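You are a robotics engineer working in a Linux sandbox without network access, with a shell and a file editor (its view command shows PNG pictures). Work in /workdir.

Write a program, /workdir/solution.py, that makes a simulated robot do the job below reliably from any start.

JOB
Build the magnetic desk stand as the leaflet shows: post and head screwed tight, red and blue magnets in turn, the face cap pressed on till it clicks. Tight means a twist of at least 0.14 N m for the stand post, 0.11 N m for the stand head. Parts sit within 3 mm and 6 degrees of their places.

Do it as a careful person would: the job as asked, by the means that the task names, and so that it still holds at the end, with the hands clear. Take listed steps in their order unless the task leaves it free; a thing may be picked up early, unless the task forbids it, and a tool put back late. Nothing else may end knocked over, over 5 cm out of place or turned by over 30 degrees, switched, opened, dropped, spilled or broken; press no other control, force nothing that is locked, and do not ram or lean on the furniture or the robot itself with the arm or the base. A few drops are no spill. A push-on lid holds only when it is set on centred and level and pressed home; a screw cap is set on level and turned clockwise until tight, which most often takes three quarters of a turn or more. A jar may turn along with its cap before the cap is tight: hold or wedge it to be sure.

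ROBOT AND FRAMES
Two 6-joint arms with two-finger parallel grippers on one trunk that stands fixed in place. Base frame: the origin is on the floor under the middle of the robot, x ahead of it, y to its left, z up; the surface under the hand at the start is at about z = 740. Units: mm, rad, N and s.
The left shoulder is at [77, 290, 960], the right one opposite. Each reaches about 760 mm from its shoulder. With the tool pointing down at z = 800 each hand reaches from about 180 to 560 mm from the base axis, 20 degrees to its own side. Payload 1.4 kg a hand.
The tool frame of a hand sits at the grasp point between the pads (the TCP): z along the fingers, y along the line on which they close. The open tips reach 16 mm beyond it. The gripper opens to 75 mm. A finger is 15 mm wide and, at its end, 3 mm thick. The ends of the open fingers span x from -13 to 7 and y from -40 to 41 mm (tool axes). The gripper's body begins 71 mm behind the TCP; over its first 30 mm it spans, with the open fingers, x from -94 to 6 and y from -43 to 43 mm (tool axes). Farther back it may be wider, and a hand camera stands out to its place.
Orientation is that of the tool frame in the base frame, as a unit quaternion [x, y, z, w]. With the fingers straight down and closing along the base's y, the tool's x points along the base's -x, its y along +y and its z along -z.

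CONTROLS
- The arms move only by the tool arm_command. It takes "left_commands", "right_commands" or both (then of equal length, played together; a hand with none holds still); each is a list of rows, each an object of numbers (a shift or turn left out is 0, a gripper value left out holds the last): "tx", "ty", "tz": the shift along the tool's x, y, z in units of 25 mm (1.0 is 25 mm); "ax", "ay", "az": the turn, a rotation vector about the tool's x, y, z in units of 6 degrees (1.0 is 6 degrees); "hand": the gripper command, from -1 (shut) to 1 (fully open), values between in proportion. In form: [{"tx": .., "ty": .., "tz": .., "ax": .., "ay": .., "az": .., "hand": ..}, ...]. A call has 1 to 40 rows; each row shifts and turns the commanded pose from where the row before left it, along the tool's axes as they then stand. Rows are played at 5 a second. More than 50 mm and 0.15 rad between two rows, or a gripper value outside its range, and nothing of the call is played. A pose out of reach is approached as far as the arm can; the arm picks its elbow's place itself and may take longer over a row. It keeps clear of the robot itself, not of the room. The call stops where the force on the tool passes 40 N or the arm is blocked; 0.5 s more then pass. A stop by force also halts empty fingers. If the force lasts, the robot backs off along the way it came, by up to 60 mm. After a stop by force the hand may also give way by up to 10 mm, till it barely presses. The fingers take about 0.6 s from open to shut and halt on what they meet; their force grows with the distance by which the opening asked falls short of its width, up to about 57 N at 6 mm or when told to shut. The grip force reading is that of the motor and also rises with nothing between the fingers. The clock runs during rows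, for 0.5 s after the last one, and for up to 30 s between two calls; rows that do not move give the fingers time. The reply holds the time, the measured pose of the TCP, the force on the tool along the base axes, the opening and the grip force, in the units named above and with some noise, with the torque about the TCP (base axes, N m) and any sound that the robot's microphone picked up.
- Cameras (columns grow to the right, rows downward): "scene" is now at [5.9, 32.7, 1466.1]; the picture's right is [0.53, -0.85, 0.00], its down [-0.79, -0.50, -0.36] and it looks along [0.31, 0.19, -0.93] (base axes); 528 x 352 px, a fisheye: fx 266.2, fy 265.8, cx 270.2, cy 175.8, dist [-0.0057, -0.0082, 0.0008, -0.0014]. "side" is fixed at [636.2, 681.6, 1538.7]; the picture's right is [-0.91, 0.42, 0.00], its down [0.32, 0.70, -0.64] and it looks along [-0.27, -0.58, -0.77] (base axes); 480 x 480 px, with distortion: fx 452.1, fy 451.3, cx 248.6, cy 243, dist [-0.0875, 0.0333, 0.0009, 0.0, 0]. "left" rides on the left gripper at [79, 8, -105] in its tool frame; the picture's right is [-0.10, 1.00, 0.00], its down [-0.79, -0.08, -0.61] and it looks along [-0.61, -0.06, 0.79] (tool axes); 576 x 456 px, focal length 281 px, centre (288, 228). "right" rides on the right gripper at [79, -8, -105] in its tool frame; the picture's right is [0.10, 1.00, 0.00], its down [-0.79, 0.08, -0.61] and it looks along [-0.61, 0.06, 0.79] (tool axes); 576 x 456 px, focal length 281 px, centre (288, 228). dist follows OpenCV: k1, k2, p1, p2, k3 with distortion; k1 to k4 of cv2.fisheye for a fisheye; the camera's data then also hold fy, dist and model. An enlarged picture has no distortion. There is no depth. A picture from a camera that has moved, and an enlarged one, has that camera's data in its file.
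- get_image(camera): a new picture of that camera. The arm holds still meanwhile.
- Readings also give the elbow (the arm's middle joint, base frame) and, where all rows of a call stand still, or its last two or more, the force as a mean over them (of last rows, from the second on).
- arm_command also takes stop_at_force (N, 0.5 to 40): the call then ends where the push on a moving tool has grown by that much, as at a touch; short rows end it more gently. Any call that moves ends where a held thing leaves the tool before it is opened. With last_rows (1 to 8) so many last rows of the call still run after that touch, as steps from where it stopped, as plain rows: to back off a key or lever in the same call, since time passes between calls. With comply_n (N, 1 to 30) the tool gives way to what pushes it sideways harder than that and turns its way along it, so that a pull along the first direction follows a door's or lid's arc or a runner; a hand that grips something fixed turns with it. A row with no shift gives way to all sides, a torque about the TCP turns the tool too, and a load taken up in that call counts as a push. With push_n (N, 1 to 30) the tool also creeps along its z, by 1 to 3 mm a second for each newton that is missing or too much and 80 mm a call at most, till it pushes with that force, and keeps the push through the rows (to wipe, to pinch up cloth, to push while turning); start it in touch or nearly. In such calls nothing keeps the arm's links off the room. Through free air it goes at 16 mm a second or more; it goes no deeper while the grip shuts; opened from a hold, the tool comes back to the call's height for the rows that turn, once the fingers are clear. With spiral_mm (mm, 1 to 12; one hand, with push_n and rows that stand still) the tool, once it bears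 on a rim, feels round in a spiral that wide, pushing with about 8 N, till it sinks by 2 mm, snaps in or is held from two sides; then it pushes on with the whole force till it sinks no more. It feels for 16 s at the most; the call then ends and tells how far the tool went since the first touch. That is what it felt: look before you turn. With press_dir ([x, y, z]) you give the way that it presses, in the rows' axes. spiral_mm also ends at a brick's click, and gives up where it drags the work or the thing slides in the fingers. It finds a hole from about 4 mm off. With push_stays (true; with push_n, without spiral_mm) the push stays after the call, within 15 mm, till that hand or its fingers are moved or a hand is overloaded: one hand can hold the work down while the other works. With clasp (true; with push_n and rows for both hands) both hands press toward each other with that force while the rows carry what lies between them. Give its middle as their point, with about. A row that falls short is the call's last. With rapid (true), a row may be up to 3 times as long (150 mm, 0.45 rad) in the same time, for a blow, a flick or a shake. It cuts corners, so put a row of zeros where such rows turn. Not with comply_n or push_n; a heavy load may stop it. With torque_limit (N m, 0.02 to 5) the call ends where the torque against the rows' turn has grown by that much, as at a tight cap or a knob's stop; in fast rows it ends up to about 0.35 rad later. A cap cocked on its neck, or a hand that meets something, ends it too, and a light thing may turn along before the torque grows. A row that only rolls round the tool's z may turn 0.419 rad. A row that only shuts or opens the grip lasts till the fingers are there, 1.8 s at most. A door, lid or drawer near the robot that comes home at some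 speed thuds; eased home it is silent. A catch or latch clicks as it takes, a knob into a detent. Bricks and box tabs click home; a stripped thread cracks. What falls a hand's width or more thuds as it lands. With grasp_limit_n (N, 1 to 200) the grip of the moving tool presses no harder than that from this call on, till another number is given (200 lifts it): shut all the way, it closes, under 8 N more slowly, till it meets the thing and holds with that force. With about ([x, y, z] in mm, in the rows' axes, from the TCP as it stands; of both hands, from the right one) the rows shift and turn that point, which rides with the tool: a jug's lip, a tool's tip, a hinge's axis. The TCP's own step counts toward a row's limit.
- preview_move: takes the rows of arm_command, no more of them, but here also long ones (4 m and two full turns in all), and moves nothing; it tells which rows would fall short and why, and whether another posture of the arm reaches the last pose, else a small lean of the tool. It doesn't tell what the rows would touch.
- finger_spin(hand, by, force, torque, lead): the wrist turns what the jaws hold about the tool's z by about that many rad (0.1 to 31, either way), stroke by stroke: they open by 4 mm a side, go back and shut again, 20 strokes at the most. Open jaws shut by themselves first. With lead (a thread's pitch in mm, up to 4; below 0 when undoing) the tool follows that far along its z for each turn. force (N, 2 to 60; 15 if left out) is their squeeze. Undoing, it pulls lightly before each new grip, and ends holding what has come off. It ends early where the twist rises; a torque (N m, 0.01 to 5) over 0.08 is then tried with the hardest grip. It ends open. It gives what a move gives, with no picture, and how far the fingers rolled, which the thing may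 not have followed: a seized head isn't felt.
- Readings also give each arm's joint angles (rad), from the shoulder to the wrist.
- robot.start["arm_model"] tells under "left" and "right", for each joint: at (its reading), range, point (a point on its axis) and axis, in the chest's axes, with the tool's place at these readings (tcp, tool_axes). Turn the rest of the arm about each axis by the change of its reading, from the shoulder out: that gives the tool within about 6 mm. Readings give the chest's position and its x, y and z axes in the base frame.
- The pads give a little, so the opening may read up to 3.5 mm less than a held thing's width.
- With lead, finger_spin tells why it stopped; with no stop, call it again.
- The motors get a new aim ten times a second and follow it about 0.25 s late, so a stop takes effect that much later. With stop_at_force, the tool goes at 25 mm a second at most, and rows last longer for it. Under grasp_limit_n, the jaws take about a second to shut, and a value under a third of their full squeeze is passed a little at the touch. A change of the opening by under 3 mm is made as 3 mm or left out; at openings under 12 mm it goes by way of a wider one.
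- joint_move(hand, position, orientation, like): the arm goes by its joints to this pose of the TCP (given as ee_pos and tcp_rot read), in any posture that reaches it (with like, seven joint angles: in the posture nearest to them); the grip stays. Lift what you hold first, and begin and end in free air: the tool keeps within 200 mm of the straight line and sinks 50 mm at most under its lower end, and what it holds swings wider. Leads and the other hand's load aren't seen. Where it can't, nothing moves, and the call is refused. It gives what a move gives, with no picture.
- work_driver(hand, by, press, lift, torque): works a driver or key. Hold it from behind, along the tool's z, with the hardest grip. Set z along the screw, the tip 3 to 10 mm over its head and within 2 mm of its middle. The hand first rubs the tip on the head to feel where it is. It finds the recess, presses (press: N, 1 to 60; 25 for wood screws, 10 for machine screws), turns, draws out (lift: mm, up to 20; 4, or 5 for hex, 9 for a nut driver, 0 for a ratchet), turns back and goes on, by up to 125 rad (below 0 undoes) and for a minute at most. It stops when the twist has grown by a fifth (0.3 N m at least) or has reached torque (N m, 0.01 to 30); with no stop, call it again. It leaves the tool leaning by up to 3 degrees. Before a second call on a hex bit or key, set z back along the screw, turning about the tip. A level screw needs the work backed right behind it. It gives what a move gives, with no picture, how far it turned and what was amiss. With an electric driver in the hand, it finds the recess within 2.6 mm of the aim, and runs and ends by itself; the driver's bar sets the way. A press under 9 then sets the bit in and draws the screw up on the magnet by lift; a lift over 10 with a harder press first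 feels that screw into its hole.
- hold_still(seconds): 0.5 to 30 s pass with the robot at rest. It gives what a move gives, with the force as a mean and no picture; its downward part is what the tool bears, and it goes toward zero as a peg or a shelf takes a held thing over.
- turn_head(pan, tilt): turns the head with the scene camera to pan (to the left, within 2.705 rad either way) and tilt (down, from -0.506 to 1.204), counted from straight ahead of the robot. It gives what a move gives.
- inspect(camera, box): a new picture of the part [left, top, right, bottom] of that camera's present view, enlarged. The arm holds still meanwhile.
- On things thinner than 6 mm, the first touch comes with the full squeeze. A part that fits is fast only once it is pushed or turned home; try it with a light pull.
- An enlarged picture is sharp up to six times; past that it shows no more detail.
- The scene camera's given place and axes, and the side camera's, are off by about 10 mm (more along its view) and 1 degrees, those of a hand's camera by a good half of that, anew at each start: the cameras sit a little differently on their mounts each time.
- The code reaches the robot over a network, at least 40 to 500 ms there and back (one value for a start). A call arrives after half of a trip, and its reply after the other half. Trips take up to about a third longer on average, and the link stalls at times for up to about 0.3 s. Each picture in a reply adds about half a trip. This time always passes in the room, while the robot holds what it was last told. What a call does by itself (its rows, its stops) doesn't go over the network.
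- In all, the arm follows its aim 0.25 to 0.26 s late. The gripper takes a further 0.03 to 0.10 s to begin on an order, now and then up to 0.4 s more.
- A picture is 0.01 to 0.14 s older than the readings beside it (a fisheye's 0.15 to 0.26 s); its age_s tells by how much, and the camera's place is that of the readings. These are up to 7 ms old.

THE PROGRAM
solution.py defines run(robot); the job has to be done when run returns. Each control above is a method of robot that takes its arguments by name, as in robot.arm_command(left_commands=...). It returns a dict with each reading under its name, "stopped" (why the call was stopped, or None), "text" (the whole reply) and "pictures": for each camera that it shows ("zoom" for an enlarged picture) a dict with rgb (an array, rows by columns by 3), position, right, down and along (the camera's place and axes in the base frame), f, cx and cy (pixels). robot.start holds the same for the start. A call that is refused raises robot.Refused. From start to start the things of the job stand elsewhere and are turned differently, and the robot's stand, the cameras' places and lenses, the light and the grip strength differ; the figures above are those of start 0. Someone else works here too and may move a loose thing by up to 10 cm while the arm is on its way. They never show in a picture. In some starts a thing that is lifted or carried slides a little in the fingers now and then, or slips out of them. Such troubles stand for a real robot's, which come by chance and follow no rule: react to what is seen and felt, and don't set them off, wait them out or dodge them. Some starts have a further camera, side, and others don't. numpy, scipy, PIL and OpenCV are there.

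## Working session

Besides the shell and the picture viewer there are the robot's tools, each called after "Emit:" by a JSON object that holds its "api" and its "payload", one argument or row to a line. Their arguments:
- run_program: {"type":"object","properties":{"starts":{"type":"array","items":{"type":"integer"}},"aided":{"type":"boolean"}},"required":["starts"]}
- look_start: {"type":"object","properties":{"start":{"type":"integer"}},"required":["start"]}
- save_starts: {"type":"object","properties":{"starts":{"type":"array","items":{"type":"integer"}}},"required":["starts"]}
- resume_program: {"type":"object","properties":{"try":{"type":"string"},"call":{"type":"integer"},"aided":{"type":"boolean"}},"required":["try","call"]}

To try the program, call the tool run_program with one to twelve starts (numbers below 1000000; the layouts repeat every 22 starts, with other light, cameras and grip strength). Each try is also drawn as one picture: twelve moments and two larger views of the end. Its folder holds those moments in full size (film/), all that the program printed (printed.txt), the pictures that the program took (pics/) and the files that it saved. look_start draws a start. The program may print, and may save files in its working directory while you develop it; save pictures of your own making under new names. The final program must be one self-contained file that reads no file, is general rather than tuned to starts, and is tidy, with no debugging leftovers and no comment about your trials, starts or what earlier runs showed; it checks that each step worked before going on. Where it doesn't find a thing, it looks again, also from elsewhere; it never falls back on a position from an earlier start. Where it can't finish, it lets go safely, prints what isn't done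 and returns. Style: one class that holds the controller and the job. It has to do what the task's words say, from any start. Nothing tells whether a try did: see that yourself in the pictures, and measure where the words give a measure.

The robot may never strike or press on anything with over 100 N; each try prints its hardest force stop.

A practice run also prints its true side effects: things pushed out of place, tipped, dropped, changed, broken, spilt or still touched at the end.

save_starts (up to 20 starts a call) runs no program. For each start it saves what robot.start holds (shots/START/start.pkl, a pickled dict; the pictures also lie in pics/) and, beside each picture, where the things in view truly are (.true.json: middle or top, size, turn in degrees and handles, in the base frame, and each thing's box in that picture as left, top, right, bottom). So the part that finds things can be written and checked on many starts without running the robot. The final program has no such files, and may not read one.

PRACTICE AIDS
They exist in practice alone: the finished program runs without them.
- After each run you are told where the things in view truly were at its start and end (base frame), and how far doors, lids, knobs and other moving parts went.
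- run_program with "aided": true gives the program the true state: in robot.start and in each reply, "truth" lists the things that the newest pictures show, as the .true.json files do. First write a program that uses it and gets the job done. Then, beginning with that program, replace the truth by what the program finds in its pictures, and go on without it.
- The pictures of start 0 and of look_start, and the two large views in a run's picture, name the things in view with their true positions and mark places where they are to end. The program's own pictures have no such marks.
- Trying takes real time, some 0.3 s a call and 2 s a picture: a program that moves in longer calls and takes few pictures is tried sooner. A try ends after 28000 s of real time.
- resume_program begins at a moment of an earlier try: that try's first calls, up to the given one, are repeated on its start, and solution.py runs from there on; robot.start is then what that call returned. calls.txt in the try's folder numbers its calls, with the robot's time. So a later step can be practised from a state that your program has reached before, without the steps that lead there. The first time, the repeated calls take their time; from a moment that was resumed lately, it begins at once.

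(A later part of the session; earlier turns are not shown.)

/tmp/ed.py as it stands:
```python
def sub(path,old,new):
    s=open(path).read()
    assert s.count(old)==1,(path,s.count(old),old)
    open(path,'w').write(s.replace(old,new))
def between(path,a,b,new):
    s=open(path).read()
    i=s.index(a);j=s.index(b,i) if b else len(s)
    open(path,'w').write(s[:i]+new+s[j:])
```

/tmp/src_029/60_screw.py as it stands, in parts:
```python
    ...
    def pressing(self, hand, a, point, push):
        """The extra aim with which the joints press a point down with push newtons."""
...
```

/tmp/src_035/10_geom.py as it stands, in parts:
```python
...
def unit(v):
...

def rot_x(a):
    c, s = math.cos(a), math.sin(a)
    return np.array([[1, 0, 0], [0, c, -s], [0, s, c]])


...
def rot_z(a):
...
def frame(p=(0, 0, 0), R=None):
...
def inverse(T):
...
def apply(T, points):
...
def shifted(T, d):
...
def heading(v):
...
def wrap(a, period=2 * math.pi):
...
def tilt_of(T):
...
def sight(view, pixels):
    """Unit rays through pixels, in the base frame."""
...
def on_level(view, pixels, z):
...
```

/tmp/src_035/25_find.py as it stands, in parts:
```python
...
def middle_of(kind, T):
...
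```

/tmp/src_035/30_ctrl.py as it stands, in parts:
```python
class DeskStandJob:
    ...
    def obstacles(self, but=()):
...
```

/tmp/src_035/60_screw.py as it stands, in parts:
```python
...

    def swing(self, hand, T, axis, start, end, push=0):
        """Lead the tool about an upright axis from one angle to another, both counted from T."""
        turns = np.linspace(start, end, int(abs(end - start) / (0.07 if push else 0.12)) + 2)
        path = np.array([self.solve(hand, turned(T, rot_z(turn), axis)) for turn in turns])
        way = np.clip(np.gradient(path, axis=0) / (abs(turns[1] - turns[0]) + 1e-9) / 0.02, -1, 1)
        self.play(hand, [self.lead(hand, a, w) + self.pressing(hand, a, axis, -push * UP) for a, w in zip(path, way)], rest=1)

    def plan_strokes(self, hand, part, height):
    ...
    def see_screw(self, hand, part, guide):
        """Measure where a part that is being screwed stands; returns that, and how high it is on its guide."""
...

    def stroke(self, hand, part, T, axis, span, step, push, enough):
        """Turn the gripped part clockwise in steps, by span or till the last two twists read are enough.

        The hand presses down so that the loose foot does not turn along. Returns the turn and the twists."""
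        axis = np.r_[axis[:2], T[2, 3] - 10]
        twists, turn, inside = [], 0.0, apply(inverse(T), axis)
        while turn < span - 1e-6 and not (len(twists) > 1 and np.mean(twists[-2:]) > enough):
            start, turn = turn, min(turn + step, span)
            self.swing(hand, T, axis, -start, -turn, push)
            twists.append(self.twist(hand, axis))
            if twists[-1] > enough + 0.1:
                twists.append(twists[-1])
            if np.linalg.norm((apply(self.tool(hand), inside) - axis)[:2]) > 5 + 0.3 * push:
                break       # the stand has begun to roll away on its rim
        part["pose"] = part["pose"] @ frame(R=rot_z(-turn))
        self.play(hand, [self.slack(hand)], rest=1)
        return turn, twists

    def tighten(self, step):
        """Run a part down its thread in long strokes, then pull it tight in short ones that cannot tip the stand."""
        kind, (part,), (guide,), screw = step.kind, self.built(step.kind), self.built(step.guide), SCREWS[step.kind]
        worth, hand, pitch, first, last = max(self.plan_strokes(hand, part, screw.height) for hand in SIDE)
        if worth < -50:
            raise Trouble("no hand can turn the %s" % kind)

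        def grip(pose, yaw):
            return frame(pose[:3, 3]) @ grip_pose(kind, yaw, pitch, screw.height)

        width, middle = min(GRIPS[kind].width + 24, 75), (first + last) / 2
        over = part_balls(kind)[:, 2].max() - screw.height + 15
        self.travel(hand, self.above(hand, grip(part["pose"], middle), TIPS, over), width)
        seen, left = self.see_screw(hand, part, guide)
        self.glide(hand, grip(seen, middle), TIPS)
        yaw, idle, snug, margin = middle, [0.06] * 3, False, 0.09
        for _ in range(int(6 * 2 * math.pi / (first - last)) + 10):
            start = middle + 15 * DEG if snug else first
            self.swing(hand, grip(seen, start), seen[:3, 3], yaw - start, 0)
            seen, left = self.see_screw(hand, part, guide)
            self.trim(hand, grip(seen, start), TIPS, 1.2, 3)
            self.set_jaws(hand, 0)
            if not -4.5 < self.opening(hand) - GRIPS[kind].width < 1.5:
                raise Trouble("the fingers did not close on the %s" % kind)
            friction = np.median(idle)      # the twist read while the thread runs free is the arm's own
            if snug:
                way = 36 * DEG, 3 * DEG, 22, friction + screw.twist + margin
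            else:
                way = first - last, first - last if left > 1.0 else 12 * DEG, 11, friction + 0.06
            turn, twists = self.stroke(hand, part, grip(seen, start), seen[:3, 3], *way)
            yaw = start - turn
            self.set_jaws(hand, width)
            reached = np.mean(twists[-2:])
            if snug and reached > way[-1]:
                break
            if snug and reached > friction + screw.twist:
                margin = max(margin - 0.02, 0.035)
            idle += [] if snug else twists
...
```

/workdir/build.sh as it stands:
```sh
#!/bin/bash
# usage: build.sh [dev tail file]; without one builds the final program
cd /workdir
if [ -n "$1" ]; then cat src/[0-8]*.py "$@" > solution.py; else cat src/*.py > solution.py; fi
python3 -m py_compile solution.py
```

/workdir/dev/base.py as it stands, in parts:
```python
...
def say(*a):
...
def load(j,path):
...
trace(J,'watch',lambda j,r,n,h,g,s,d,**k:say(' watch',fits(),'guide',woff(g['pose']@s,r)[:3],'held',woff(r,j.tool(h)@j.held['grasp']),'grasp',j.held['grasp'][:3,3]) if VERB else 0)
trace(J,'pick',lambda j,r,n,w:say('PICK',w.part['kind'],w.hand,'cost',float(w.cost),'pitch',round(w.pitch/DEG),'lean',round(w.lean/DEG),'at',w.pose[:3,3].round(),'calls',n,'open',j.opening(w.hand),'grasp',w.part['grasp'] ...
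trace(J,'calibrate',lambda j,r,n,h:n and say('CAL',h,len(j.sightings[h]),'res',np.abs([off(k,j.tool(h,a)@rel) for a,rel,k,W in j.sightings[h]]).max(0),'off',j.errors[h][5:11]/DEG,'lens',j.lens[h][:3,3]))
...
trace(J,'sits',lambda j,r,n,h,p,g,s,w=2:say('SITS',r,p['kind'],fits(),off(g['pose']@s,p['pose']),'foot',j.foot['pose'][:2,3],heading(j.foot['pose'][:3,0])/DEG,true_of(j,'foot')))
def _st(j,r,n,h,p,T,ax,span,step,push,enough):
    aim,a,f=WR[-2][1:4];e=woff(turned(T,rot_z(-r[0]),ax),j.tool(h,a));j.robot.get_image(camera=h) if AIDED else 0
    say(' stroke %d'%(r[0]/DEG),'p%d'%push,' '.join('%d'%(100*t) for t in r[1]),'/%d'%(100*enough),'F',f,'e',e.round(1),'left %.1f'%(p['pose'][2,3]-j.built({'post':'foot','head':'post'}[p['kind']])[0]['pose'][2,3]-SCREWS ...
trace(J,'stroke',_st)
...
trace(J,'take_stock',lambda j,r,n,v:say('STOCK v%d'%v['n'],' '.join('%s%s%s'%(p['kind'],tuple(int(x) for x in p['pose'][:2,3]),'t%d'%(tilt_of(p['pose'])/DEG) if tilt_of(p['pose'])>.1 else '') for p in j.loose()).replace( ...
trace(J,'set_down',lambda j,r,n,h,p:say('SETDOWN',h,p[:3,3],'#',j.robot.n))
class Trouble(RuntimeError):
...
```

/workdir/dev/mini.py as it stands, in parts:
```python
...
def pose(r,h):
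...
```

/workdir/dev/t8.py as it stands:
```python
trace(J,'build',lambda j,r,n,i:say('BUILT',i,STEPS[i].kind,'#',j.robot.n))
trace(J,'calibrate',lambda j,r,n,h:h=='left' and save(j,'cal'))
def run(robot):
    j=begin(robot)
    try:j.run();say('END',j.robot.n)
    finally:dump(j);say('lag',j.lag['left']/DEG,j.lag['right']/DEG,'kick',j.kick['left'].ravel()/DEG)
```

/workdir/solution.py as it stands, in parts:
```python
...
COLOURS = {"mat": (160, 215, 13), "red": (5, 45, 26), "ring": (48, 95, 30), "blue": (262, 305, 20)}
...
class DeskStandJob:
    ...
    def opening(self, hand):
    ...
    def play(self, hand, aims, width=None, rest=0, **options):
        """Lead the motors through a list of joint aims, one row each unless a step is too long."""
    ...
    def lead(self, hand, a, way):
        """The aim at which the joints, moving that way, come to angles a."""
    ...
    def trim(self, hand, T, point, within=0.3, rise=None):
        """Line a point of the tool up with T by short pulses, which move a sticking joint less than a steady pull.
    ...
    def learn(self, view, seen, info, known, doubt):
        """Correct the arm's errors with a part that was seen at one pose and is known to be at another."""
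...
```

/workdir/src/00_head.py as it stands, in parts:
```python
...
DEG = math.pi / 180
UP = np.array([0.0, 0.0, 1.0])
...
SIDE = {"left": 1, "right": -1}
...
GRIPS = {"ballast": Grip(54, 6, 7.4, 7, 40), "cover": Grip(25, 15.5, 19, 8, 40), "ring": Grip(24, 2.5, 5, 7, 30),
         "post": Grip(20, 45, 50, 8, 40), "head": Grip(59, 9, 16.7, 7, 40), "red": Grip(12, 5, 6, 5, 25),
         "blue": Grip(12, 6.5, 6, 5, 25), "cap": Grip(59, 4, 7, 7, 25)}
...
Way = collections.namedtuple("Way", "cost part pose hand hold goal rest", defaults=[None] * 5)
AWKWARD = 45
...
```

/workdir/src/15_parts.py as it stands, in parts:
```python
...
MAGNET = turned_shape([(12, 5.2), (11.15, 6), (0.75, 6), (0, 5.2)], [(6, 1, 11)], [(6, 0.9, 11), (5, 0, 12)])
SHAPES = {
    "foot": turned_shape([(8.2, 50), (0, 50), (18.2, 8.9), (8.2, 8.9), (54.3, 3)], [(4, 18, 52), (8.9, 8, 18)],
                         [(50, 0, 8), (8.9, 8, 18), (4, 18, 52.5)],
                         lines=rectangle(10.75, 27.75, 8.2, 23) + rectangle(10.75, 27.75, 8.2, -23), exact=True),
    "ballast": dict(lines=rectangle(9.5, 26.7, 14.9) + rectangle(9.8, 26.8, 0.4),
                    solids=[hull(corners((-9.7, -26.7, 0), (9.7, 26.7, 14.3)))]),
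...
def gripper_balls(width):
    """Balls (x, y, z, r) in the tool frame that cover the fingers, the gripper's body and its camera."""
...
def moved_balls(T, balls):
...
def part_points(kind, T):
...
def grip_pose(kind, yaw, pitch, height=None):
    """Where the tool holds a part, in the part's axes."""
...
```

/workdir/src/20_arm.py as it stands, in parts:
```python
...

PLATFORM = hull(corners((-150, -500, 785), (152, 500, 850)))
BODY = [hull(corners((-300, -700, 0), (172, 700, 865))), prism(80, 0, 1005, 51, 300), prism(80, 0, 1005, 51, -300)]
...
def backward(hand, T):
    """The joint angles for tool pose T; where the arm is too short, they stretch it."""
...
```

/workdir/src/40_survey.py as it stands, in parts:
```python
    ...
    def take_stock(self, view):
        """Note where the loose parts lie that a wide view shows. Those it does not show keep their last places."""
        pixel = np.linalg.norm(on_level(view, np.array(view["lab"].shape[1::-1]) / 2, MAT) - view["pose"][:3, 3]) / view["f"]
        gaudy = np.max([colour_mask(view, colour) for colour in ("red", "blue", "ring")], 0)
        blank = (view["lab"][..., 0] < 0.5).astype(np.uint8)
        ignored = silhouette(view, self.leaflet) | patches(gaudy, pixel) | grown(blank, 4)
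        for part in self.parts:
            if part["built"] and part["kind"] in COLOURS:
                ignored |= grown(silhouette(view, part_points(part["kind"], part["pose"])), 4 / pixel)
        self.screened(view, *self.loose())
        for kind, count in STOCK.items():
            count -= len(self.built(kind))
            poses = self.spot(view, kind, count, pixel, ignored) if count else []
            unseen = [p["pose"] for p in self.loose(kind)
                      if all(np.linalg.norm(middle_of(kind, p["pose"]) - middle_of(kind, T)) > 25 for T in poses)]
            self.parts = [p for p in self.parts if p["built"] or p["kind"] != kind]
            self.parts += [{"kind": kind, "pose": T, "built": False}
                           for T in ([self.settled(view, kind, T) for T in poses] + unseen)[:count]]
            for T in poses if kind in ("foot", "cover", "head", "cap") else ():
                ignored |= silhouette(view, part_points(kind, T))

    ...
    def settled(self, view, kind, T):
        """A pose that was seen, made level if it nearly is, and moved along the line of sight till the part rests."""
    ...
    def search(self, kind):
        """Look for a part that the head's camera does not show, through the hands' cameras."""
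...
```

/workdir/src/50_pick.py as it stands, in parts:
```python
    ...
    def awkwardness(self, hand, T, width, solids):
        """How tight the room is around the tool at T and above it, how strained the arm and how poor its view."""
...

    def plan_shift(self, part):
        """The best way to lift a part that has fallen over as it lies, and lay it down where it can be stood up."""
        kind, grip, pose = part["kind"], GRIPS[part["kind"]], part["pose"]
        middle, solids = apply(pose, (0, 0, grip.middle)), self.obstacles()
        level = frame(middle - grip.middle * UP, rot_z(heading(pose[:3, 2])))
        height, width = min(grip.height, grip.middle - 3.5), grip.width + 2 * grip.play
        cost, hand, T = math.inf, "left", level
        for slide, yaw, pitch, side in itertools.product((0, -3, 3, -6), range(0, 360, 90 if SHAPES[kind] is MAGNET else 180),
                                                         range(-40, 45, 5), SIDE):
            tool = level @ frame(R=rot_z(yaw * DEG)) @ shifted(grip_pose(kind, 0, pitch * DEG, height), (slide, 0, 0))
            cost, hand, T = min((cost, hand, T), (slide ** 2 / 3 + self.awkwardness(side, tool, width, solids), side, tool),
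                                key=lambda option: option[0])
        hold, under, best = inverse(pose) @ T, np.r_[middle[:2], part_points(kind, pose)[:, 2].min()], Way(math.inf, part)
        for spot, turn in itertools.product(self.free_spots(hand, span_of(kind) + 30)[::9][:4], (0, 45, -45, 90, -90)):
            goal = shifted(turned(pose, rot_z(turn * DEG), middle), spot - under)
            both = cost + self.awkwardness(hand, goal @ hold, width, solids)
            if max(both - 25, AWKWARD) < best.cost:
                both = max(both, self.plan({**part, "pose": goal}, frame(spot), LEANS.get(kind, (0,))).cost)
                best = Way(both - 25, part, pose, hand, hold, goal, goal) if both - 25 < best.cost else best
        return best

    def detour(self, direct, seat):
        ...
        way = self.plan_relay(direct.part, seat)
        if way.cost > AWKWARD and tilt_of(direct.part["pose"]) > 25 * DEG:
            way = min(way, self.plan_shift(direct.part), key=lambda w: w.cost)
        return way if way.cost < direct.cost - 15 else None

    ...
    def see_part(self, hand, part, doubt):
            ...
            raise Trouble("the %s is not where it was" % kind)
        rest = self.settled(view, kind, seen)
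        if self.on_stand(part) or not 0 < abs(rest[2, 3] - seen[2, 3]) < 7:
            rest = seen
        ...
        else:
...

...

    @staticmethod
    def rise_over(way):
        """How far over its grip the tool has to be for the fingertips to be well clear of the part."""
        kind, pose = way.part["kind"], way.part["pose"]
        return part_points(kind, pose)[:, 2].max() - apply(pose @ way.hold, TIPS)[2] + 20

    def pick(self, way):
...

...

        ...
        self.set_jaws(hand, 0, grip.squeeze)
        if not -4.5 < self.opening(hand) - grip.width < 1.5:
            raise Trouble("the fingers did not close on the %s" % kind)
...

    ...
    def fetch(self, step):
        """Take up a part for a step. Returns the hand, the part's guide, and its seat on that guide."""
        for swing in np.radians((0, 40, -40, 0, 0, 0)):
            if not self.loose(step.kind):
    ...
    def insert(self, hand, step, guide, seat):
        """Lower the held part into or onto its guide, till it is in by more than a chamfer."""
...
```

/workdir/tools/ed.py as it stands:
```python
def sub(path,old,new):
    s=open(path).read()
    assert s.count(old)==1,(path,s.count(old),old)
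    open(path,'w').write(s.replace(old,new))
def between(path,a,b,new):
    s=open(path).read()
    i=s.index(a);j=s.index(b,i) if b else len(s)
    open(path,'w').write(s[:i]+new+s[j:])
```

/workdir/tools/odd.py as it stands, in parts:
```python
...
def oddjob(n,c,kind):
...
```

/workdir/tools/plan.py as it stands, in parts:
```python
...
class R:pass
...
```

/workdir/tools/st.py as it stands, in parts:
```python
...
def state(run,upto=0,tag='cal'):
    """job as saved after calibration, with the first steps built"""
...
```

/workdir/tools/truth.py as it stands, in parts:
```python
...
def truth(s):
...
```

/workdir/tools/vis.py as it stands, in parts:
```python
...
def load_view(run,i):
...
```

```bash
cd /workdir && cat > /tmp/b.py <<'E'
import sys,re;sys.path.insert(0,'/workdir/tools')
from st import *
D=[]
for f in glob.glob('runs/*/probe.pkl'):D+=pickle.load(open(f,'rb'))
TS=[]
for A,B,t in D:
    m=re.search(r"short: row 2 \(row 2: the arm would meet the robot's body; short by ([\d.]+)",t)
    if m:TS.append(shifted(B,(float(m.group(1)),0,0)))
G=gripper_balls(75);G=G[G[:,3]!=16]
down=np.array([-.79,-.08,-.61]);right=np.array([-.1,1,0]);al=np.array([-.61,-.06,.79])
def cam(p):
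    return np.array([[*((79,8,-105)+u*right+v*down+w*al),0] for u in np.linspace(p[0],p[1],5) for v in np.linspace(p[2],p[3],5) for w in np.linspace(p[4],p[5],3)])
def sd(b,p):
    d=np.c_[b[:,0]-p[6],np.abs(b[:,1])-p[8],b[:,2]-p[7]];box=np.linalg.norm(d.clip(0),axis=1)+d.max(1).clip(None,0)
    d=np.c_[np.hypot(b[:,0]-p[10],b[:,1]-300)-p[9],b[:,2]-p[11]];cyl=np.linalg.norm(d.clip(0),axis=1)+d.max(1).clip(None,0)
    return np.c_[box,cyl]-b[:,3:]-p[12]
def res(p):
    B=np.r_[G,cam(p)];return np.r_[[sd(moved_balls(T,B),p).min() for T in TS],(p-p0)/15]
p0=np.array([-21,21,-21,21,-23,0,150,845,470,60,55,995,10.])
r=least_squares(res,p0,loss='soft_l1');p=r.x;print(p,np.percentile(r.fun[:-13],[0,2,10,50,90,98,100]))
B=np.r_[G,cam(p)]
for T,e in zip(TS,r.fun):
    if abs(e)>4:
        b=moved_balls(T,B);d=sd(b,p);i,k=np.unravel_index(d.argmin(),d.shape);print(k,round(e),B[i].round(),b[i,:3].round(),T[:3,3].round(),backward('left',T).round(1))
E
python3 /tmp/b.py
```

```text
[ -0.91  -3.22  -7.43  21.09 -32.97 -20.59 128.97 845.13 418.45  35.32  50.8  984.95  33.41] [-20.28 -13.01  -4.54  -0.     5.91  71.63 115.36]
0 -12 [  98.    7. -117.    0.] [109. 342. 867.] [257. 365. 837.] [ 0.4 -0.6  2.9  0.1 -0.1  0.1]
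0 78 [  7. -38.  16.   0.] [ 97. -45. 957.] [106.  -8. 974.] [-1.5  0.1  1.8  1.2  0.4 -1.2]
1 5 [ 7. 44. -6.  1.] [125. 295. 986.] [157. 264. 979.] [-0.  -0.5  2.2  1.5 -0.  -0.7]
1 15 [  98.    7. -117.    0.] [  75.  335. 1033.] [137. 214. 965.] [-0.8 -0.9  2.4  1.2 -0.1  0.2]
0 6 [ -4. -40.  16.   0.] [167.  14. 853.] [209.  16. 865.] [-1.   0.1  2.2  0.5 -0.4  0.7]
1 -10 [ 105.    7. -127.    0.] [103. 327. 885.] [224. 223. 844.] [-0.3 -0.7  2.9  0.4 -0.2  0.3]
0 -7 [  7. -40.  16.   0.] [150. 333. 861.] [176. 364. 878.] [ 0.9 -0.5  2.6  1.1 -0.6  1.7]
0 -5 [  7. -59. -45.   4.] [158. 391. 861.] [225. 385. 829.] [ 0.8  0.   2.5  0.9 -0.6  2.1]
1 -6 [  7.  53. -32.   4.] [116. 290. 992.] [122. 235. 962.] [-0.8 -0.8  2.4  1.4  0.1 -0.6]
1 6 [-70. -62. -58.   4.] [ 86. 371. 951.] [ 63. 475. 924.] [ 0.9 -0.5  2.6  1.1  0.4  1.7]
0 115 [  7. -38.  16.   0.] [106. -95. 994.] [ 119.  -59. 1011.] [-1.6  0.1  1.6  1.1  0.6 -1. ]
0 63 [ -4. -38.  16.   0.] [ 52. 138. 941.] [ 83. 117. 958.] [-1.7  0.1  1.9  1.4  0.1  0.4]
0 -14 [  98.    7. -117.    0.] [112. 350. 865.] [245. 285. 829.] [ 0.1 -0.6  2.9  0.2 -0.3  0.4]
0 5 [-70. -62. -58.   4.] [ 170. -103.  855.] [242. -58. 785.] [-1.1  0.7  1.7  0.6 -0.1  0.6]
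0 -4 [  7.  62. -58.   4.] [162. 346. 845.] [231. 362. 797.] [ 0.1 -0.2  2.8  0.3  0.4 -1.1]
0 115 [  7. -38.  16.   0.] [116. -61. 994.] [ 124.  -24. 1011.] [-1.5  0.1  1.6  1.3  0.5 -1.2]
0 -11 [ -4. -38.  16.   0.] [114. 370. 868.] [127. 405. 884.] [ 0.5 -0.4  2.5  1.1  0.1  0.9]
1 -9 [  7.  53. -32.   4.] [ 76. 245. 999.] [ 93. 193. 969.] [-1.1 -0.6  2.3  1.4  0.2 -1.2]
0 69 [ -4. -38.  16.   0.] [ 78. 108. 948.] [102.  79. 964.] [-1.7  0.1  1.8  1.4  0.2  0.7]
0 13 [ 7. 40. 16.  0.] [133.  69. 891.] [135.  29. 908.] [-1.5  0.1  2.   1.1  0.6 -1.7]
1 -4 [  7.  62. -58.   4.] [ 87. 358. 969.] [149. 346. 912.] [ 0.6 -0.6  2.5  1.2  0.  -0.6]
0 4 [-70. -62. -58.   4.] [171.  46. 843.] [248. 121. 820.] [-1.   0.6  1.9  1.   0.3  0.7]
0 6 [-58. -59. -45.   4.] [172. -31. 850.] [234. -54. 783.] [-1.   0.6  1.8  0.6 -0.5  1.3]
1 -16 [ 105.   10. -127.    0.] [ 80. 257. 908.] [197. 221. 798.] [-0.5 -0.1  2.7  0.4  0.  -0.3]
1 -20 [ 105.    7. -127.    0.] [ 99. 299. 872.] [225. 208. 818.] [-0.5 -0.5  2.9  0.2 -0.1  0.1]
0 -6 [-4. 38. 16.  0.] [114. 366. 872.] [148. 350. 888.] [ 0.8 -0.4  2.5  1.1 -0.  -0.4]
1 11 [ 105.    7. -127.    0.] [ 124.  323. 1001.] [193. 329. 851.] [0.2 0.1 2.4 0.9 0.  0. ]
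1 8 [  98.    9. -117.    0.] [ 110.  306. 1018.] [201. 365. 911.] [ 0.5 -0.4  2.4  1.   0.  -0.2]
0 8 [-70.  62. -58.   4.] [174. 415. 851.] [254. 392. 778.] [ 0.5  0.1  2.6  0.4  0.2 -1.5]
0 5 [-7. 41. 13.  0.] [165. 382. 857.] [206. 391. 869.] [ 0.6 -0.3  2.5  0.9  0.2 -1.4]
1 5 [ 105.    7. -127.    0.] [121. 322. 957.] [201. 342. 814.] [ 0.3  0.1  2.5  0.7 -0.  -0. ]
1 -4 [ 105.    7. -127.    0.] [112. 279. 984.] [259. 221. 938.] [-0.4 -0.6  2.5  0.7  0.  -0.1]
0 8 [-70. -62. -58.   4.] [174.  -2. 834.] [260.  43. 782.] [-1.   0.6  1.9  0.7  0.1  0.9]
0 7 [-70. -62. -58.   4.] [173.   5. 853.] [256.  59. 806.] [-1.1  0.5  1.9  0.8  0.1  0.8]
0 -13 [ -4. -38.  16.   0.] [118. 374. 866.] [128. 410. 882.] [ 0.7 -0.4  2.6  1.   0.   1.1]
0 57 [ -4. -38.  16.   0.] [ 57.  90. 936.] [ 86.  66. 952.] [-1.6  0.1  1.9  1.3  0.1  0.6]
1 -5 [ 105.    7. -127.    0.] [115. 301. 926.] [243. 238. 844.] [-0.3 -0.3  2.7  0.5 -0.   0.1]
1 6 [ 105.    7. -127.    0.] [125. 293. 965.] [277. 243. 926.] [-0.3 -0.6  2.6  0.6 -0.   0. ]
1 -11 [  7.  62. -58.   4.] [111. 313. 985.] [182. 301. 939.] [-0.4 -0.8  2.5  1.3  0.5 -1.2]
0 -4 [  7. -59. -45.   4.] [149. 438. 864.] [206. 471. 830.] [ 1.1  0.   2.4  0.7 -0.6  1.7]
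1 -13 [  7. -48. -20.   1.] [ 83. 256. 995.] [133. 254. 979.] [-0.3 -0.9  2.3  1.5 -0.3  1. ]
0 35 [ -4. -38.  16.   0.] [ 80. -36. 913.] [ 96. -71. 929.] [-1.7  0.7  1.2  1.5  0.3  0.9]
0 4 [ 105.    7. -127.    0.] [166. 258. 854.] [279. 154. 796.] [-0.6  0.   2.7 -0.1 -0.1  0.1]
0 12 [-70. -62. -58.   4.] [175. -71. 865.] [265. -53. 804.] [-1.1  0.7  1.5  0.9 -0.   1.1]
0 -7 [-4. 38. 16.  0.] [ 88. 403. 871.] [125. 411. 887.] [ 1.4  0.1  2.3  1.2 -0.2 -0.3]
0 73 [  7. -38.  16.   0.] [117.   0. 952.] [109.  37. 969.] [-1.4 -0.   1.9  1.3  0.3 -1.7]
0 -7 [ 7. 38. 16.  0.] [120. 384. 872.] [158. 385. 889.] [ 0.6 -0.7  2.6  1.   0.3 -0.9]
```

```bash
cd /workdir && cat > /tmp/a.py <<'E'
import sys;sys.path.insert(0,'/workdir/tools')
from odd import *
for c in range(10):
    j,p=oddjob(15,c,'blue')
    kind='blue';grip=GRIPS[kind];pose=p['pose'];middle=apply(pose,(0,0,6));level = frame(middle - grip.middle * UP, rot_z(heading(pose[:3, 2])))
    S=j.obstacles();R=[]
    for h,sl,yaw,pitch in itertools.product(SIDE,(0,-3,3,-6),range(-180,180,15),range(-40,45,5)):
        x=j.awkwardness(h,level @ frame(R=rot_z(yaw*DEG))@shifted(grip_pose(kind, 0, pitch * DEG,2.5),(sl,0,0)),22,S)
        if x<1e3:R.append((round(x),h[0],sl,yaw,pitch))
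    print(c,len(R),sorted(R)[:5])
E
python3 /tmp/a.py
```

```text
0 2 [(47, 'l', 3, -150, 35), (51, 'l', 3, -150, 40)]
1 1 [(42, 'l', 3, -150, 40)]
2 1 [(18, 'r', -6, 0, -10)]
3 2 [(34, 'l', 3, -150, 35), (37, 'l', 3, -150, 40)]
4 5 [(38, 'l', 3, -150, 30), (42, 'l', 3, -150, 35), (47, 'l', 3, -150, 40), (58, 'r', -6, 0, -10), (61, 'r', -6, 15, -10)]
5 1 [(42, 'l', 3, -150, 40)]
6 2 [(44, 'l', 3, -150, 30), (48, 'l', 3, -150, 35)]
7 1 [(36, 'l', 3, -150, 40)]
8 2 [(40, 'l', 3, -150, 35), (44, 'l', 3, -150, 40)]
9 5 [(18, 'r', -6, 0, -10), (21, 'r', -6, 15, -10), (35, 'l', 3, -150, 30), (39, 'l', 3, -150, 35), (43, 'l', 3, -150, 40)]
```

```bash
cd /workdir && cat > /tmp/a.py <<'E'
import sys;sys.path.insert(0,'/workdir/tools')
from odd import *
v=load_view('035_start5',112);print(v['rgb'].shape,v['pose'][:3,3]);s=v['rgb'].shape[1]/640
print(sight(v,np.array([[0,430],[640,342]])*s))
v=load_view('035_start5',114);print(v['rgb'].shape,v['pose'][:3,3]);s=v['rgb'].shape[1]/640
cv2.imwrite('/tmp/x.png',cv2.resize(v['rgb'][int(190*s):int(270*s),int(220*s):int(380*s),::-1],None,fx=4,fy=4))
v=load_view('035_start5',113);cv2.imwrite('/tmp/y.png',v['rgb'][...,::-1]);print(v['pose'],v['f'],v['centre'],v['rgb'].shape)
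c=v['rgb'][:,528].astype(int).sum(1);print([(i,c[i]) for i in range(400,480,2)])
for r in range(430,470,4):print(r,on_level(v,[528,r],850).round(),on_level(v,[528,r],740).round())
E
python3 /tmp/a.py; python3 tools/mont.py 2 640 /tmp/x.png /tmp/y.png
```

```text
(456, 576, 3) [125.33 153.1  909.54]
[[ 0.57 -0.28 -0.77]
 [ 0.59  0.06 -0.8 ]]
(527, 1320, 3) [  29.45    1.54 1482.64]
[[   0.     -0.84    0.54   31.9 ]
 [  -1.     -0.      0.      0.1 ]
 [   0.     -0.54   -0.84 1480.2 ]
 [   0.      0.      0.      1.  ]] 266.2 [527.5 351.5] (704, 1056, 3)
[(400, np.int64(428)), (402, np.int64(432)), (404, np.int64(440)), (406, np.int64(457)), (408, np.int64(453)), (410, np.int64(449)), (412, np.int64(453)), (414, np.int64(462)), (416, np.int64(455)), (418, np.int64(443)), (420, np.int64(439)), (422, np.int64(441)), (424, np.int64(440)), (426, np.int64(442)), (428, np.int64(513)), (430, np.int64(633)), (432, np.int64(438)), (434, np.int64(579)), (436, np.int64(587)), (438, np.int64(601)), (440, np.int64(630)), (442, np.int64(648)), (444, np.int64(647)), (446, np.int64(644)), (448, np.int64(582)), (450, np.int64(225)), (452, np.int64(384)), (454, np.int64(408)), (456, np.int64(408)), (458, np.int64(411)), (460, np.int64(411)), (462, np.int64(413)), (464, np.int64(411)), (466, np.int64(411)), (468, np.int64(411)), (470, np.int64(410)), (472, np.int64(414)), (474, np.int64(418)), (476, np.int64(417)), (478, np.int64(414))]
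430 [216.  -1. 850.] [249.  -1. 740.]
434 [207.  -1. 850.] [238.  -1. 740.]
438 [198.  -1. 850.] [227.  -1. 740.]
442 [189.  -1. 850.] [216.  -1. 740.]
446 [180.  -1. 850.] [206.  -1. 740.]
450 [171.  -1. 850.] [195.  -1. 740.]
454 [162.  -1. 850.] [185.  -1. 740.]
458 [154.  -1. 850.] [175.  -1. 740.]
462 [145.  -1. 850.] [165.  -1. 740.]
466 [137.  -1. 850.] [155.  -1. 740.]
```

View /workdir/v/m.png

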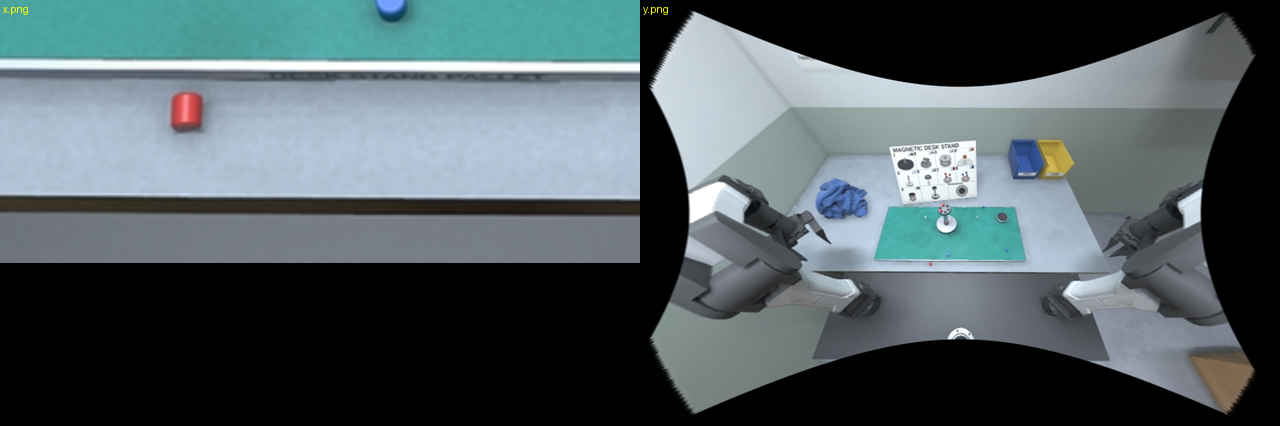

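```bash
cd /workdir && cat > /tmp/e.py <<'E'
import sys;sys.path.insert(0,'/workdir/tools')
from ed import *
P='src/50_pick.py'
sub('src/20_arm.py','(-150, -500, 785), (152, 500, 850)','(-165, -480, 795), (163, 480, 859)')
between(P,'    def plan_shift','        for spot, turn in','''    def grip_from_above(self, part):
        """The least awkward grip across a part that has fallen over: its cost, the hand and the tool's pose."""
        kind, grip, pose = part["kind"], GRIPS[part["kind"]], part["pose"]
        under, solids = apply(pose, (0, 0, grip.middle)) - grip.middle * UP, self.obstacles()
        yaws = range(0, 360, 15 if SHAPES[kind] is MAGNET else 180)
        best = math.inf, None, None
        for slide, yaw, pitch, hand in itertools.product((0, -3, 3, -6, -8, -10, -12), yaws, range(-40, 45, 5), SIDE):
            cost = slide ** 2 / 5 + wrap(yaw, 90) ** 2 / 70 + abs(pitch) / 10
            if cost < best[0]:
                T = frame(under, rot_z(heading(pose[:3, 2]) + yaw * DEG)) @ frame((slide, 0, 0))
                T = T @ grip_pose(kind, 0, pitch * DEG, min(grip.height, grip.middle - 3.5))
                cost += self.awkwardness(hand, T, grip.width + 2 * grip.play, solids)
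                best = (cost, hand, T) if cost < best[0] else best
        return best

    def plan_shift(self, part):
        """The best way to lift a part that has fallen over as it lies, and lay it down where it can be stood up."""
        kind, grip, pose, best = part["kind"], GRIPS[part["kind"]], part["pose"], Way(math.inf, part)
        cost, hand, T = self.grip_from_above(part)
        if hand is None:
            return best
        hold, middle, solids = inverse(pose) @ T, middle_of(kind, pose), self.obstacles()
        under = np.r_[middle[:2], part_points(kind, pose)[:, 2].min()]
''')
sub(P,'goal @ hold, width, solids)','goal @ hold, grip.width + 12, solids)')
sub(P,'''        if way.cost > AWKWARD and tilt_of(direct.part["pose"]) > 25 * DEG:
            way = min(way, self.plan_shift(direct.part), key=lambda w: w.cost)
''','''        if tilt_of(direct.part["pose"]) > 25 * DEG:
            shift = self.plan_shift(direct.part)
            way = shift if shift.cost < way.cost - 15 else way
''')
E
python3 /tmp/e.py; (timeout 570 python3 tools/odd.py '(0,2,4,6,8)' 15:blue 2:head > /tmp/o1.txt &  timeout 570 python3 tools/odd.py '(1,3,8,9)' 15:blue 5:red 14:blue > /tmp/o2.txt; wait); cat /tmp/o1.txt /tmp/o2.txt | grep -A1 == | grep -v '^--' | paste - - | cut -c1-150
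```

```text
== 15 cal0 blue [ 238. -185.  746.] tilt 90	  detour c29 right: [ 240 -185] y-5 p-14 c15 -> [305  11] y85 p-14 c5 28s
== 15 cal2 blue [ 234. -232.  746.] tilt 90	  detour c8 right: [ 237 -232] y-5 p-10 c18 -> [300  25] y39 p-10 c5 21s
== 15 cal4 blue [ 218. -212.  746.] tilt 90	  detour c22 right: [ 220 -212] y-5 p-14 c15 -> [285  23] y85 p-14 c7 18s
== 15 cal6 blue [ 233. -203.  746.] tilt 90	  detour c11 right: [ 236 -203] y-5 p-14 c15 -> [298  14] y39 p-14 c5 19s
== 15 cal8 blue [ 207. -203.  746.] tilt 90	  detour c19 right: [ 210 -203] y-5 p-19 c19 -> [293 -62] y-50 p-19 c8 18s
== 2 cal0 head [244.  94. 746.] tilt 37	  detour c-23 left: [234  94] y0 p-10 c1 -> [443 394] y0 p-10 c0 5s
== 2 cal2 head [240.  47. 746.] tilt 37	  detour c-23 left: [230  47] y0 p-10 c1 -> [459 327] y0 p-10 c0 2s
== 2 cal4 head [224.  67. 746.] tilt 37	  detour c-21 left: [214  66] y0 p-20 c1 -> [444 365] y45 p-20 c1 15s
== 2 cal6 head [239.  76. 746.] tilt 37	  detour c-23 left: [229  76] y0 p-10 c1 -> [458 356] y0 p-10 c0 3s
== 2 cal8 head [213.  76. 746.] tilt 37	  detour c-20 left: [204  76] y0 p-25 c1 -> [453 357] y-44 p-25 c1 17s
== 15 cal1 blue [ 220. -210.  746.] tilt 90	  detour c41 left: [ 229 -208] y-155 p39 c34 -> [286 -26] y-64 p40 c5 26s
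== 15 cal3 blue [ 231. -186.  746.] tilt 90	  detour c27 right: [ 235 -186] y-5 p-19 c19 -> [299  10] y85 p-19 c5 26s
== 15 cal8 blue [ 207. -203.  746.] tilt 90	  detour c19 right: [ 210 -203] y-5 p-19 c19 -> [293 -62] y-50 p-19 c8 19s
== 15 cal9 blue [ 225. -203.  746.] tilt 90	  detour c9 right: [ 228 -203] y-5 p-10 c18 -> [290  15] y39 p-10 c5 17s
== 5 cal1 red [218. 125. 746.] tilt 90	  detour c29 left: [223 125] y4 p-19 c19 -> [467 299] y4 p-19 c8 18s
== 5 cal3 red [229. 149. 746.] tilt 90	  detour c30 left: [234 149] y4 p-19 c20 -> [458 323] y4 p-19 c5 29s
== 5 cal8 red [205. 132. 746.] tilt 90	  detour c30 left: [210 132] y4 p-19 c19 -> [455 346] y49 p-19 c6 26s
== 5 cal9 red [223. 132. 746.] tilt 90	  detour c29 left: [227 132] y4 p-14 c14 -> [451 346] y4 p-14 c5 27s
== 14 cal1 blue [218. -69. 746.] tilt 90	  detour c29 left: [222 -68] y-1 p-15 c15 -> [446 209] y-1 p-15 c5 31s
== 14 cal3 blue [229. -45. 746.] tilt 90	  detour c30 left: [233 -44] y-1 p-15 c16 -> [457 273] y-1 p-15 c5 19s
== 14 cal8 blue [205. -62. 746.] tilt 90	  detour c27 left: [210 -61] y-1 p-20 c21 -> [455 236] y44 p-20 c6 20s
== 14 cal9 blue [223. -61. 746.] tilt 90	  detour c30 right: [226 -61] y-1 p-10 c13 -> [ 450 -223] y-1 p-10 c5 25s
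```

```bash
cd /workdir && cat > /tmp/a.py <<'E'
import sys,re;sys.path.insert(0,'/workdir/tools')
from st import *
for d in sorted(glob.glob('runs/03[45]*')):
    n=int(d.split('start')[1]);j=state(d[5:]);T=truth(n);pc=np.array([t for t in T if 'pallet' in t['name']][0]['centre'])[:2]
    M=np.array([t['centre'][:2] for t in T if 'magnet' in t['name']])-pc
    def e(p):
        q=apply(inverse(j.pallet),p)[:2];i=np.linalg.norm(M-q,axis=1).argmin();return i,q-M[i]
    ov=dict(e(middle_of(p['kind'],p['pose'])) for p in j.parts if p['kind'] in('red','blue'))
    out=[]
    for l in open(d+'/log.txt'):
        if l.startswith(' see') and ' red ' in l:last=[float(x) for x in re.search(r'\[([^\]]*)\]',l).group(1).split()],float(l.split()[-1])
        if re.match('PICK (red|blue)',l) and last[1]<10:
            i,x=e(last[0])
            if np.abs(x).max()<14:out.append('(%d,%d) %.0f,%.0f/%.0f,%.0f'%(*M[i],*ov.get(i,(99,99)),*x))
    print(d[5:],'  '.join(out))
E
python3 /tmp/a.py
```

```text
034_start0 (-29,-119) -0,-0/-0,-2  (-40,-266) -0,-1/-1,-3  (168,14) 0,-0/3,1  (-142,-156) -0,-1/1,-1  (-3,-158) -0,-1/-0,-3  (-100,-266) -0,-1/-2,-0
034_start10 (132,-20) 0,-0/2,-3  (-114,-79) -0,-0/2,1  (-40,-266) -0,-0/1,-3  (-100,-266) -0,-0/1,-2  (-135,-33) 0,-0/1,2  (149,-254) 8,-4/4,-2
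034_start12 (-134,-179) 0,0/5,1  (-40,-266) 0,0/-4,0  (-55,-234) 0,0/-3,-1  (-104,-229) 0,0/5,0  (-100,-266) 0,0/-4,2
034_start2 
034_start6 (-83,-137) -0,0/-1,-2  (-40,-266) -0,-0/2,-1  (-100,-266) -0,-0/1,-1  (135,-192) 0,-0/1,-2
035_start10 (132,-20) 0,0/2,-2  (-114,-79) -0,0/2,1  (-40,-266) -0,-0/2,-2  (-100,-266) -0,-0/3,-1  (-135,-33) 0,0/2,3  (149,-254) 8,-4/2,-1
035_start14 (-72,-147) 0,0/0,-3  (-40,-266) 0,0/2,-1  (149,-224) 9,-4/4,1  (180,-237) 0,0/5,2  (-100,-266) 0,0/0,0
035_start2 
035_start20 (-97,-25) 0,0/-2,-1  (-40,-266) 0,-0/-2,-0  (124,-4) 0,0/-0,-4  (-100,-266) 0,0/-3,1  (-131,-30) 0,0/-2,-0  (137,-116) 0,0/0,-0
035_start5 (-149,-182) 0,-0/3,-2  (-40,-266) 0,0/-1,-1
```

```bash
cd /workdir && cat > /tmp/e.py <<'E'
import sys;sys.path.insert(0,'/workdir/tools')
from ed import *
P='src/50_pick.py';S='src/60_screw.py'
sub(P,'''        rest = self.settled(view, kind, seen)
        if self.on_stand''','''        moved = middle_of(kind, seen) - middle_of(kind, old)
        if part.pop("charted", False) and np.linalg.norm(moved) < 7:
            seen = self.learn(view, seen, info, shifted(seen, -moved), (1.5, 1.5, 1.5, 90, 90, 90))
        rest = self.settled(view, kind, seen)
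        if self.on_stand''')
sub('src/40_survey.py','''            self.parts += [{"kind": kind, "pose": T, "built": False}
                           for T in ([self.settled(view, kind, T) for T in poses] + unseen)[:count]]
''','''            charted = kind in COLOURS and "hand" not in view      # the head's camera places these more truly than an arm
            found = [{"kind": kind, "pose": self.settled(view, kind, T), "built": False, "charted": charted} for T in poses]
            self.parts += (found + unseen)[:count]
''')
sub('src/40_survey.py','unseen = [p["pose"] for p in','unseen = [p for p in')
sub(P,'''        if not -4.5 < self.opening(hand) - grip.width < 1.5:''','''        if not -4.5 < self.opening(hand) - grip.width < (1.5 if way.rest[2, 2] > 0.99 else 5):''')
sub(P,'np.radians((0, 40, -40, 0, 0, 0))','np.radians((0, 40, -40) * 3)')
sub(S,'''    def swing(self, hand, T, axis, start, end, push=0):
        """Lead the tool about an upright axis from one angle to another, both counted from T."""
        turns = np.linspace(start, end, int(abs(end - start) / (0.07 if push else 0.12)) + 2)
''','''    def swing(self, hand, T, axis, start, end, force=0 * UP):
        """Lead the tool about an upright axis from one angle to another, both counted from T, as is the force it exerts."""
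        turns = np.linspace(start, end, int(abs(end - start) / (0.07 if force.any() else 0.12)) + 2)
''')
sub(S,'''        self.play(hand, [self.lead(hand, a, w) + self.pressing(hand, a, axis, -push * UP) for a, w in zip(path, way)], rest=1)
''','''        self.play(hand, [self.lead(hand, a, w) + self.pressing(hand, a, axis, rot_z(turn) @ force)
                         for a, w, turn in zip(path, way, turns)], rest=1)
''')
sub(S,'def stroke(self, hand, part, T, axis, span, step, push, enough):','def stroke(self, hand, part, T, axis, brace, span, step, push, enough):')
sub(S,'self.swing(hand, T, axis, -start, -turn, push)','self.swing(hand, T, axis, -start, -turn, brace - push * UP)')
sub(S,'''        yaw, idle, snug, margin = middle, [0.06] * 3, False, 0.09
''','''        yaw, idle, snug, margin, brace = middle, [0.06] * 3, False, 0.09, 0 * UP
''')
sub(S,'''            seen, left = self.see_screw(hand, part, guide)
            self.trim(''','''            before, (seen, left) = seen, self.see_screw(hand, part, guide)
            brace = self.braced(brace, (seen - before)[:3, 3])
            self.trim(''')
sub(S,'''    def tighten(self''','''    @staticmethod
    def braced(brace, walk):
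        """A stand that a stroke tips onto its rim walks across the tilt. The side force that is to keep it upright."""
        return limited(brace - limited(0.15 * rot_z(-70 * DEG) @ (walk * (1, 1, 0)), 1.2), 3.5)

    def tighten(self''')
sub(S,'12 * DEG, 11, friction','12 * DEG, 15, friction')
sub(S,'seen[:3, 3], *way)','seen[:3, 3], rot_z(start - middle) @ brace, *way)')
sub('src/10_geom.py','''def rot_x(a)''','''def limited(v, most):
    return unit(v) * min(np.linalg.norm(v), most)


def rot_x(a)''')
B='dev/base.py'
sub(B,'def _st(j,r,n,h,p,T,ax,span','def _st(j,r,n,h,p,T,ax,brace,span')
sub(B,"'F',f,'e',e.round(1),","'F',f,'b',brace[:2].round(1),")
sub(B,"'pitch',round(w.pitch/DEG),'lean',round(w.lean/DEG)","'pitch',round(math.degrees(math.atan2(np.cross(w.hold[:3,1],UP)@w.hold[:3,2],-w.hold[2,2]))),'lean',round(tilt_of(w.goal)/DEG)")
sub(B,"lambda j,r,n,h,p:say('SETDOWN'","lambda j,r,n,h,p,q:say('SETDOWN'")
E
python3 /tmp/e.py && ./build.sh dev/base.py dev/t8.py
python3 -m pyflakes solution.py 2>&1 | head
```

```text
python3.13: No module named pyflakes
```

```bash
cd /workdir && python3 - <<'E'
import sys;sys.path.insert(0,'/workdir/tools')
from ed import *
sub('dev/base.py',"'b',brace[:2].round(1),","'b',brace[:2].round(1),'at',ax[:2].round(1),")
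E
./build.sh dev/base.py dev/t8.py
```

```text
(no output)
```

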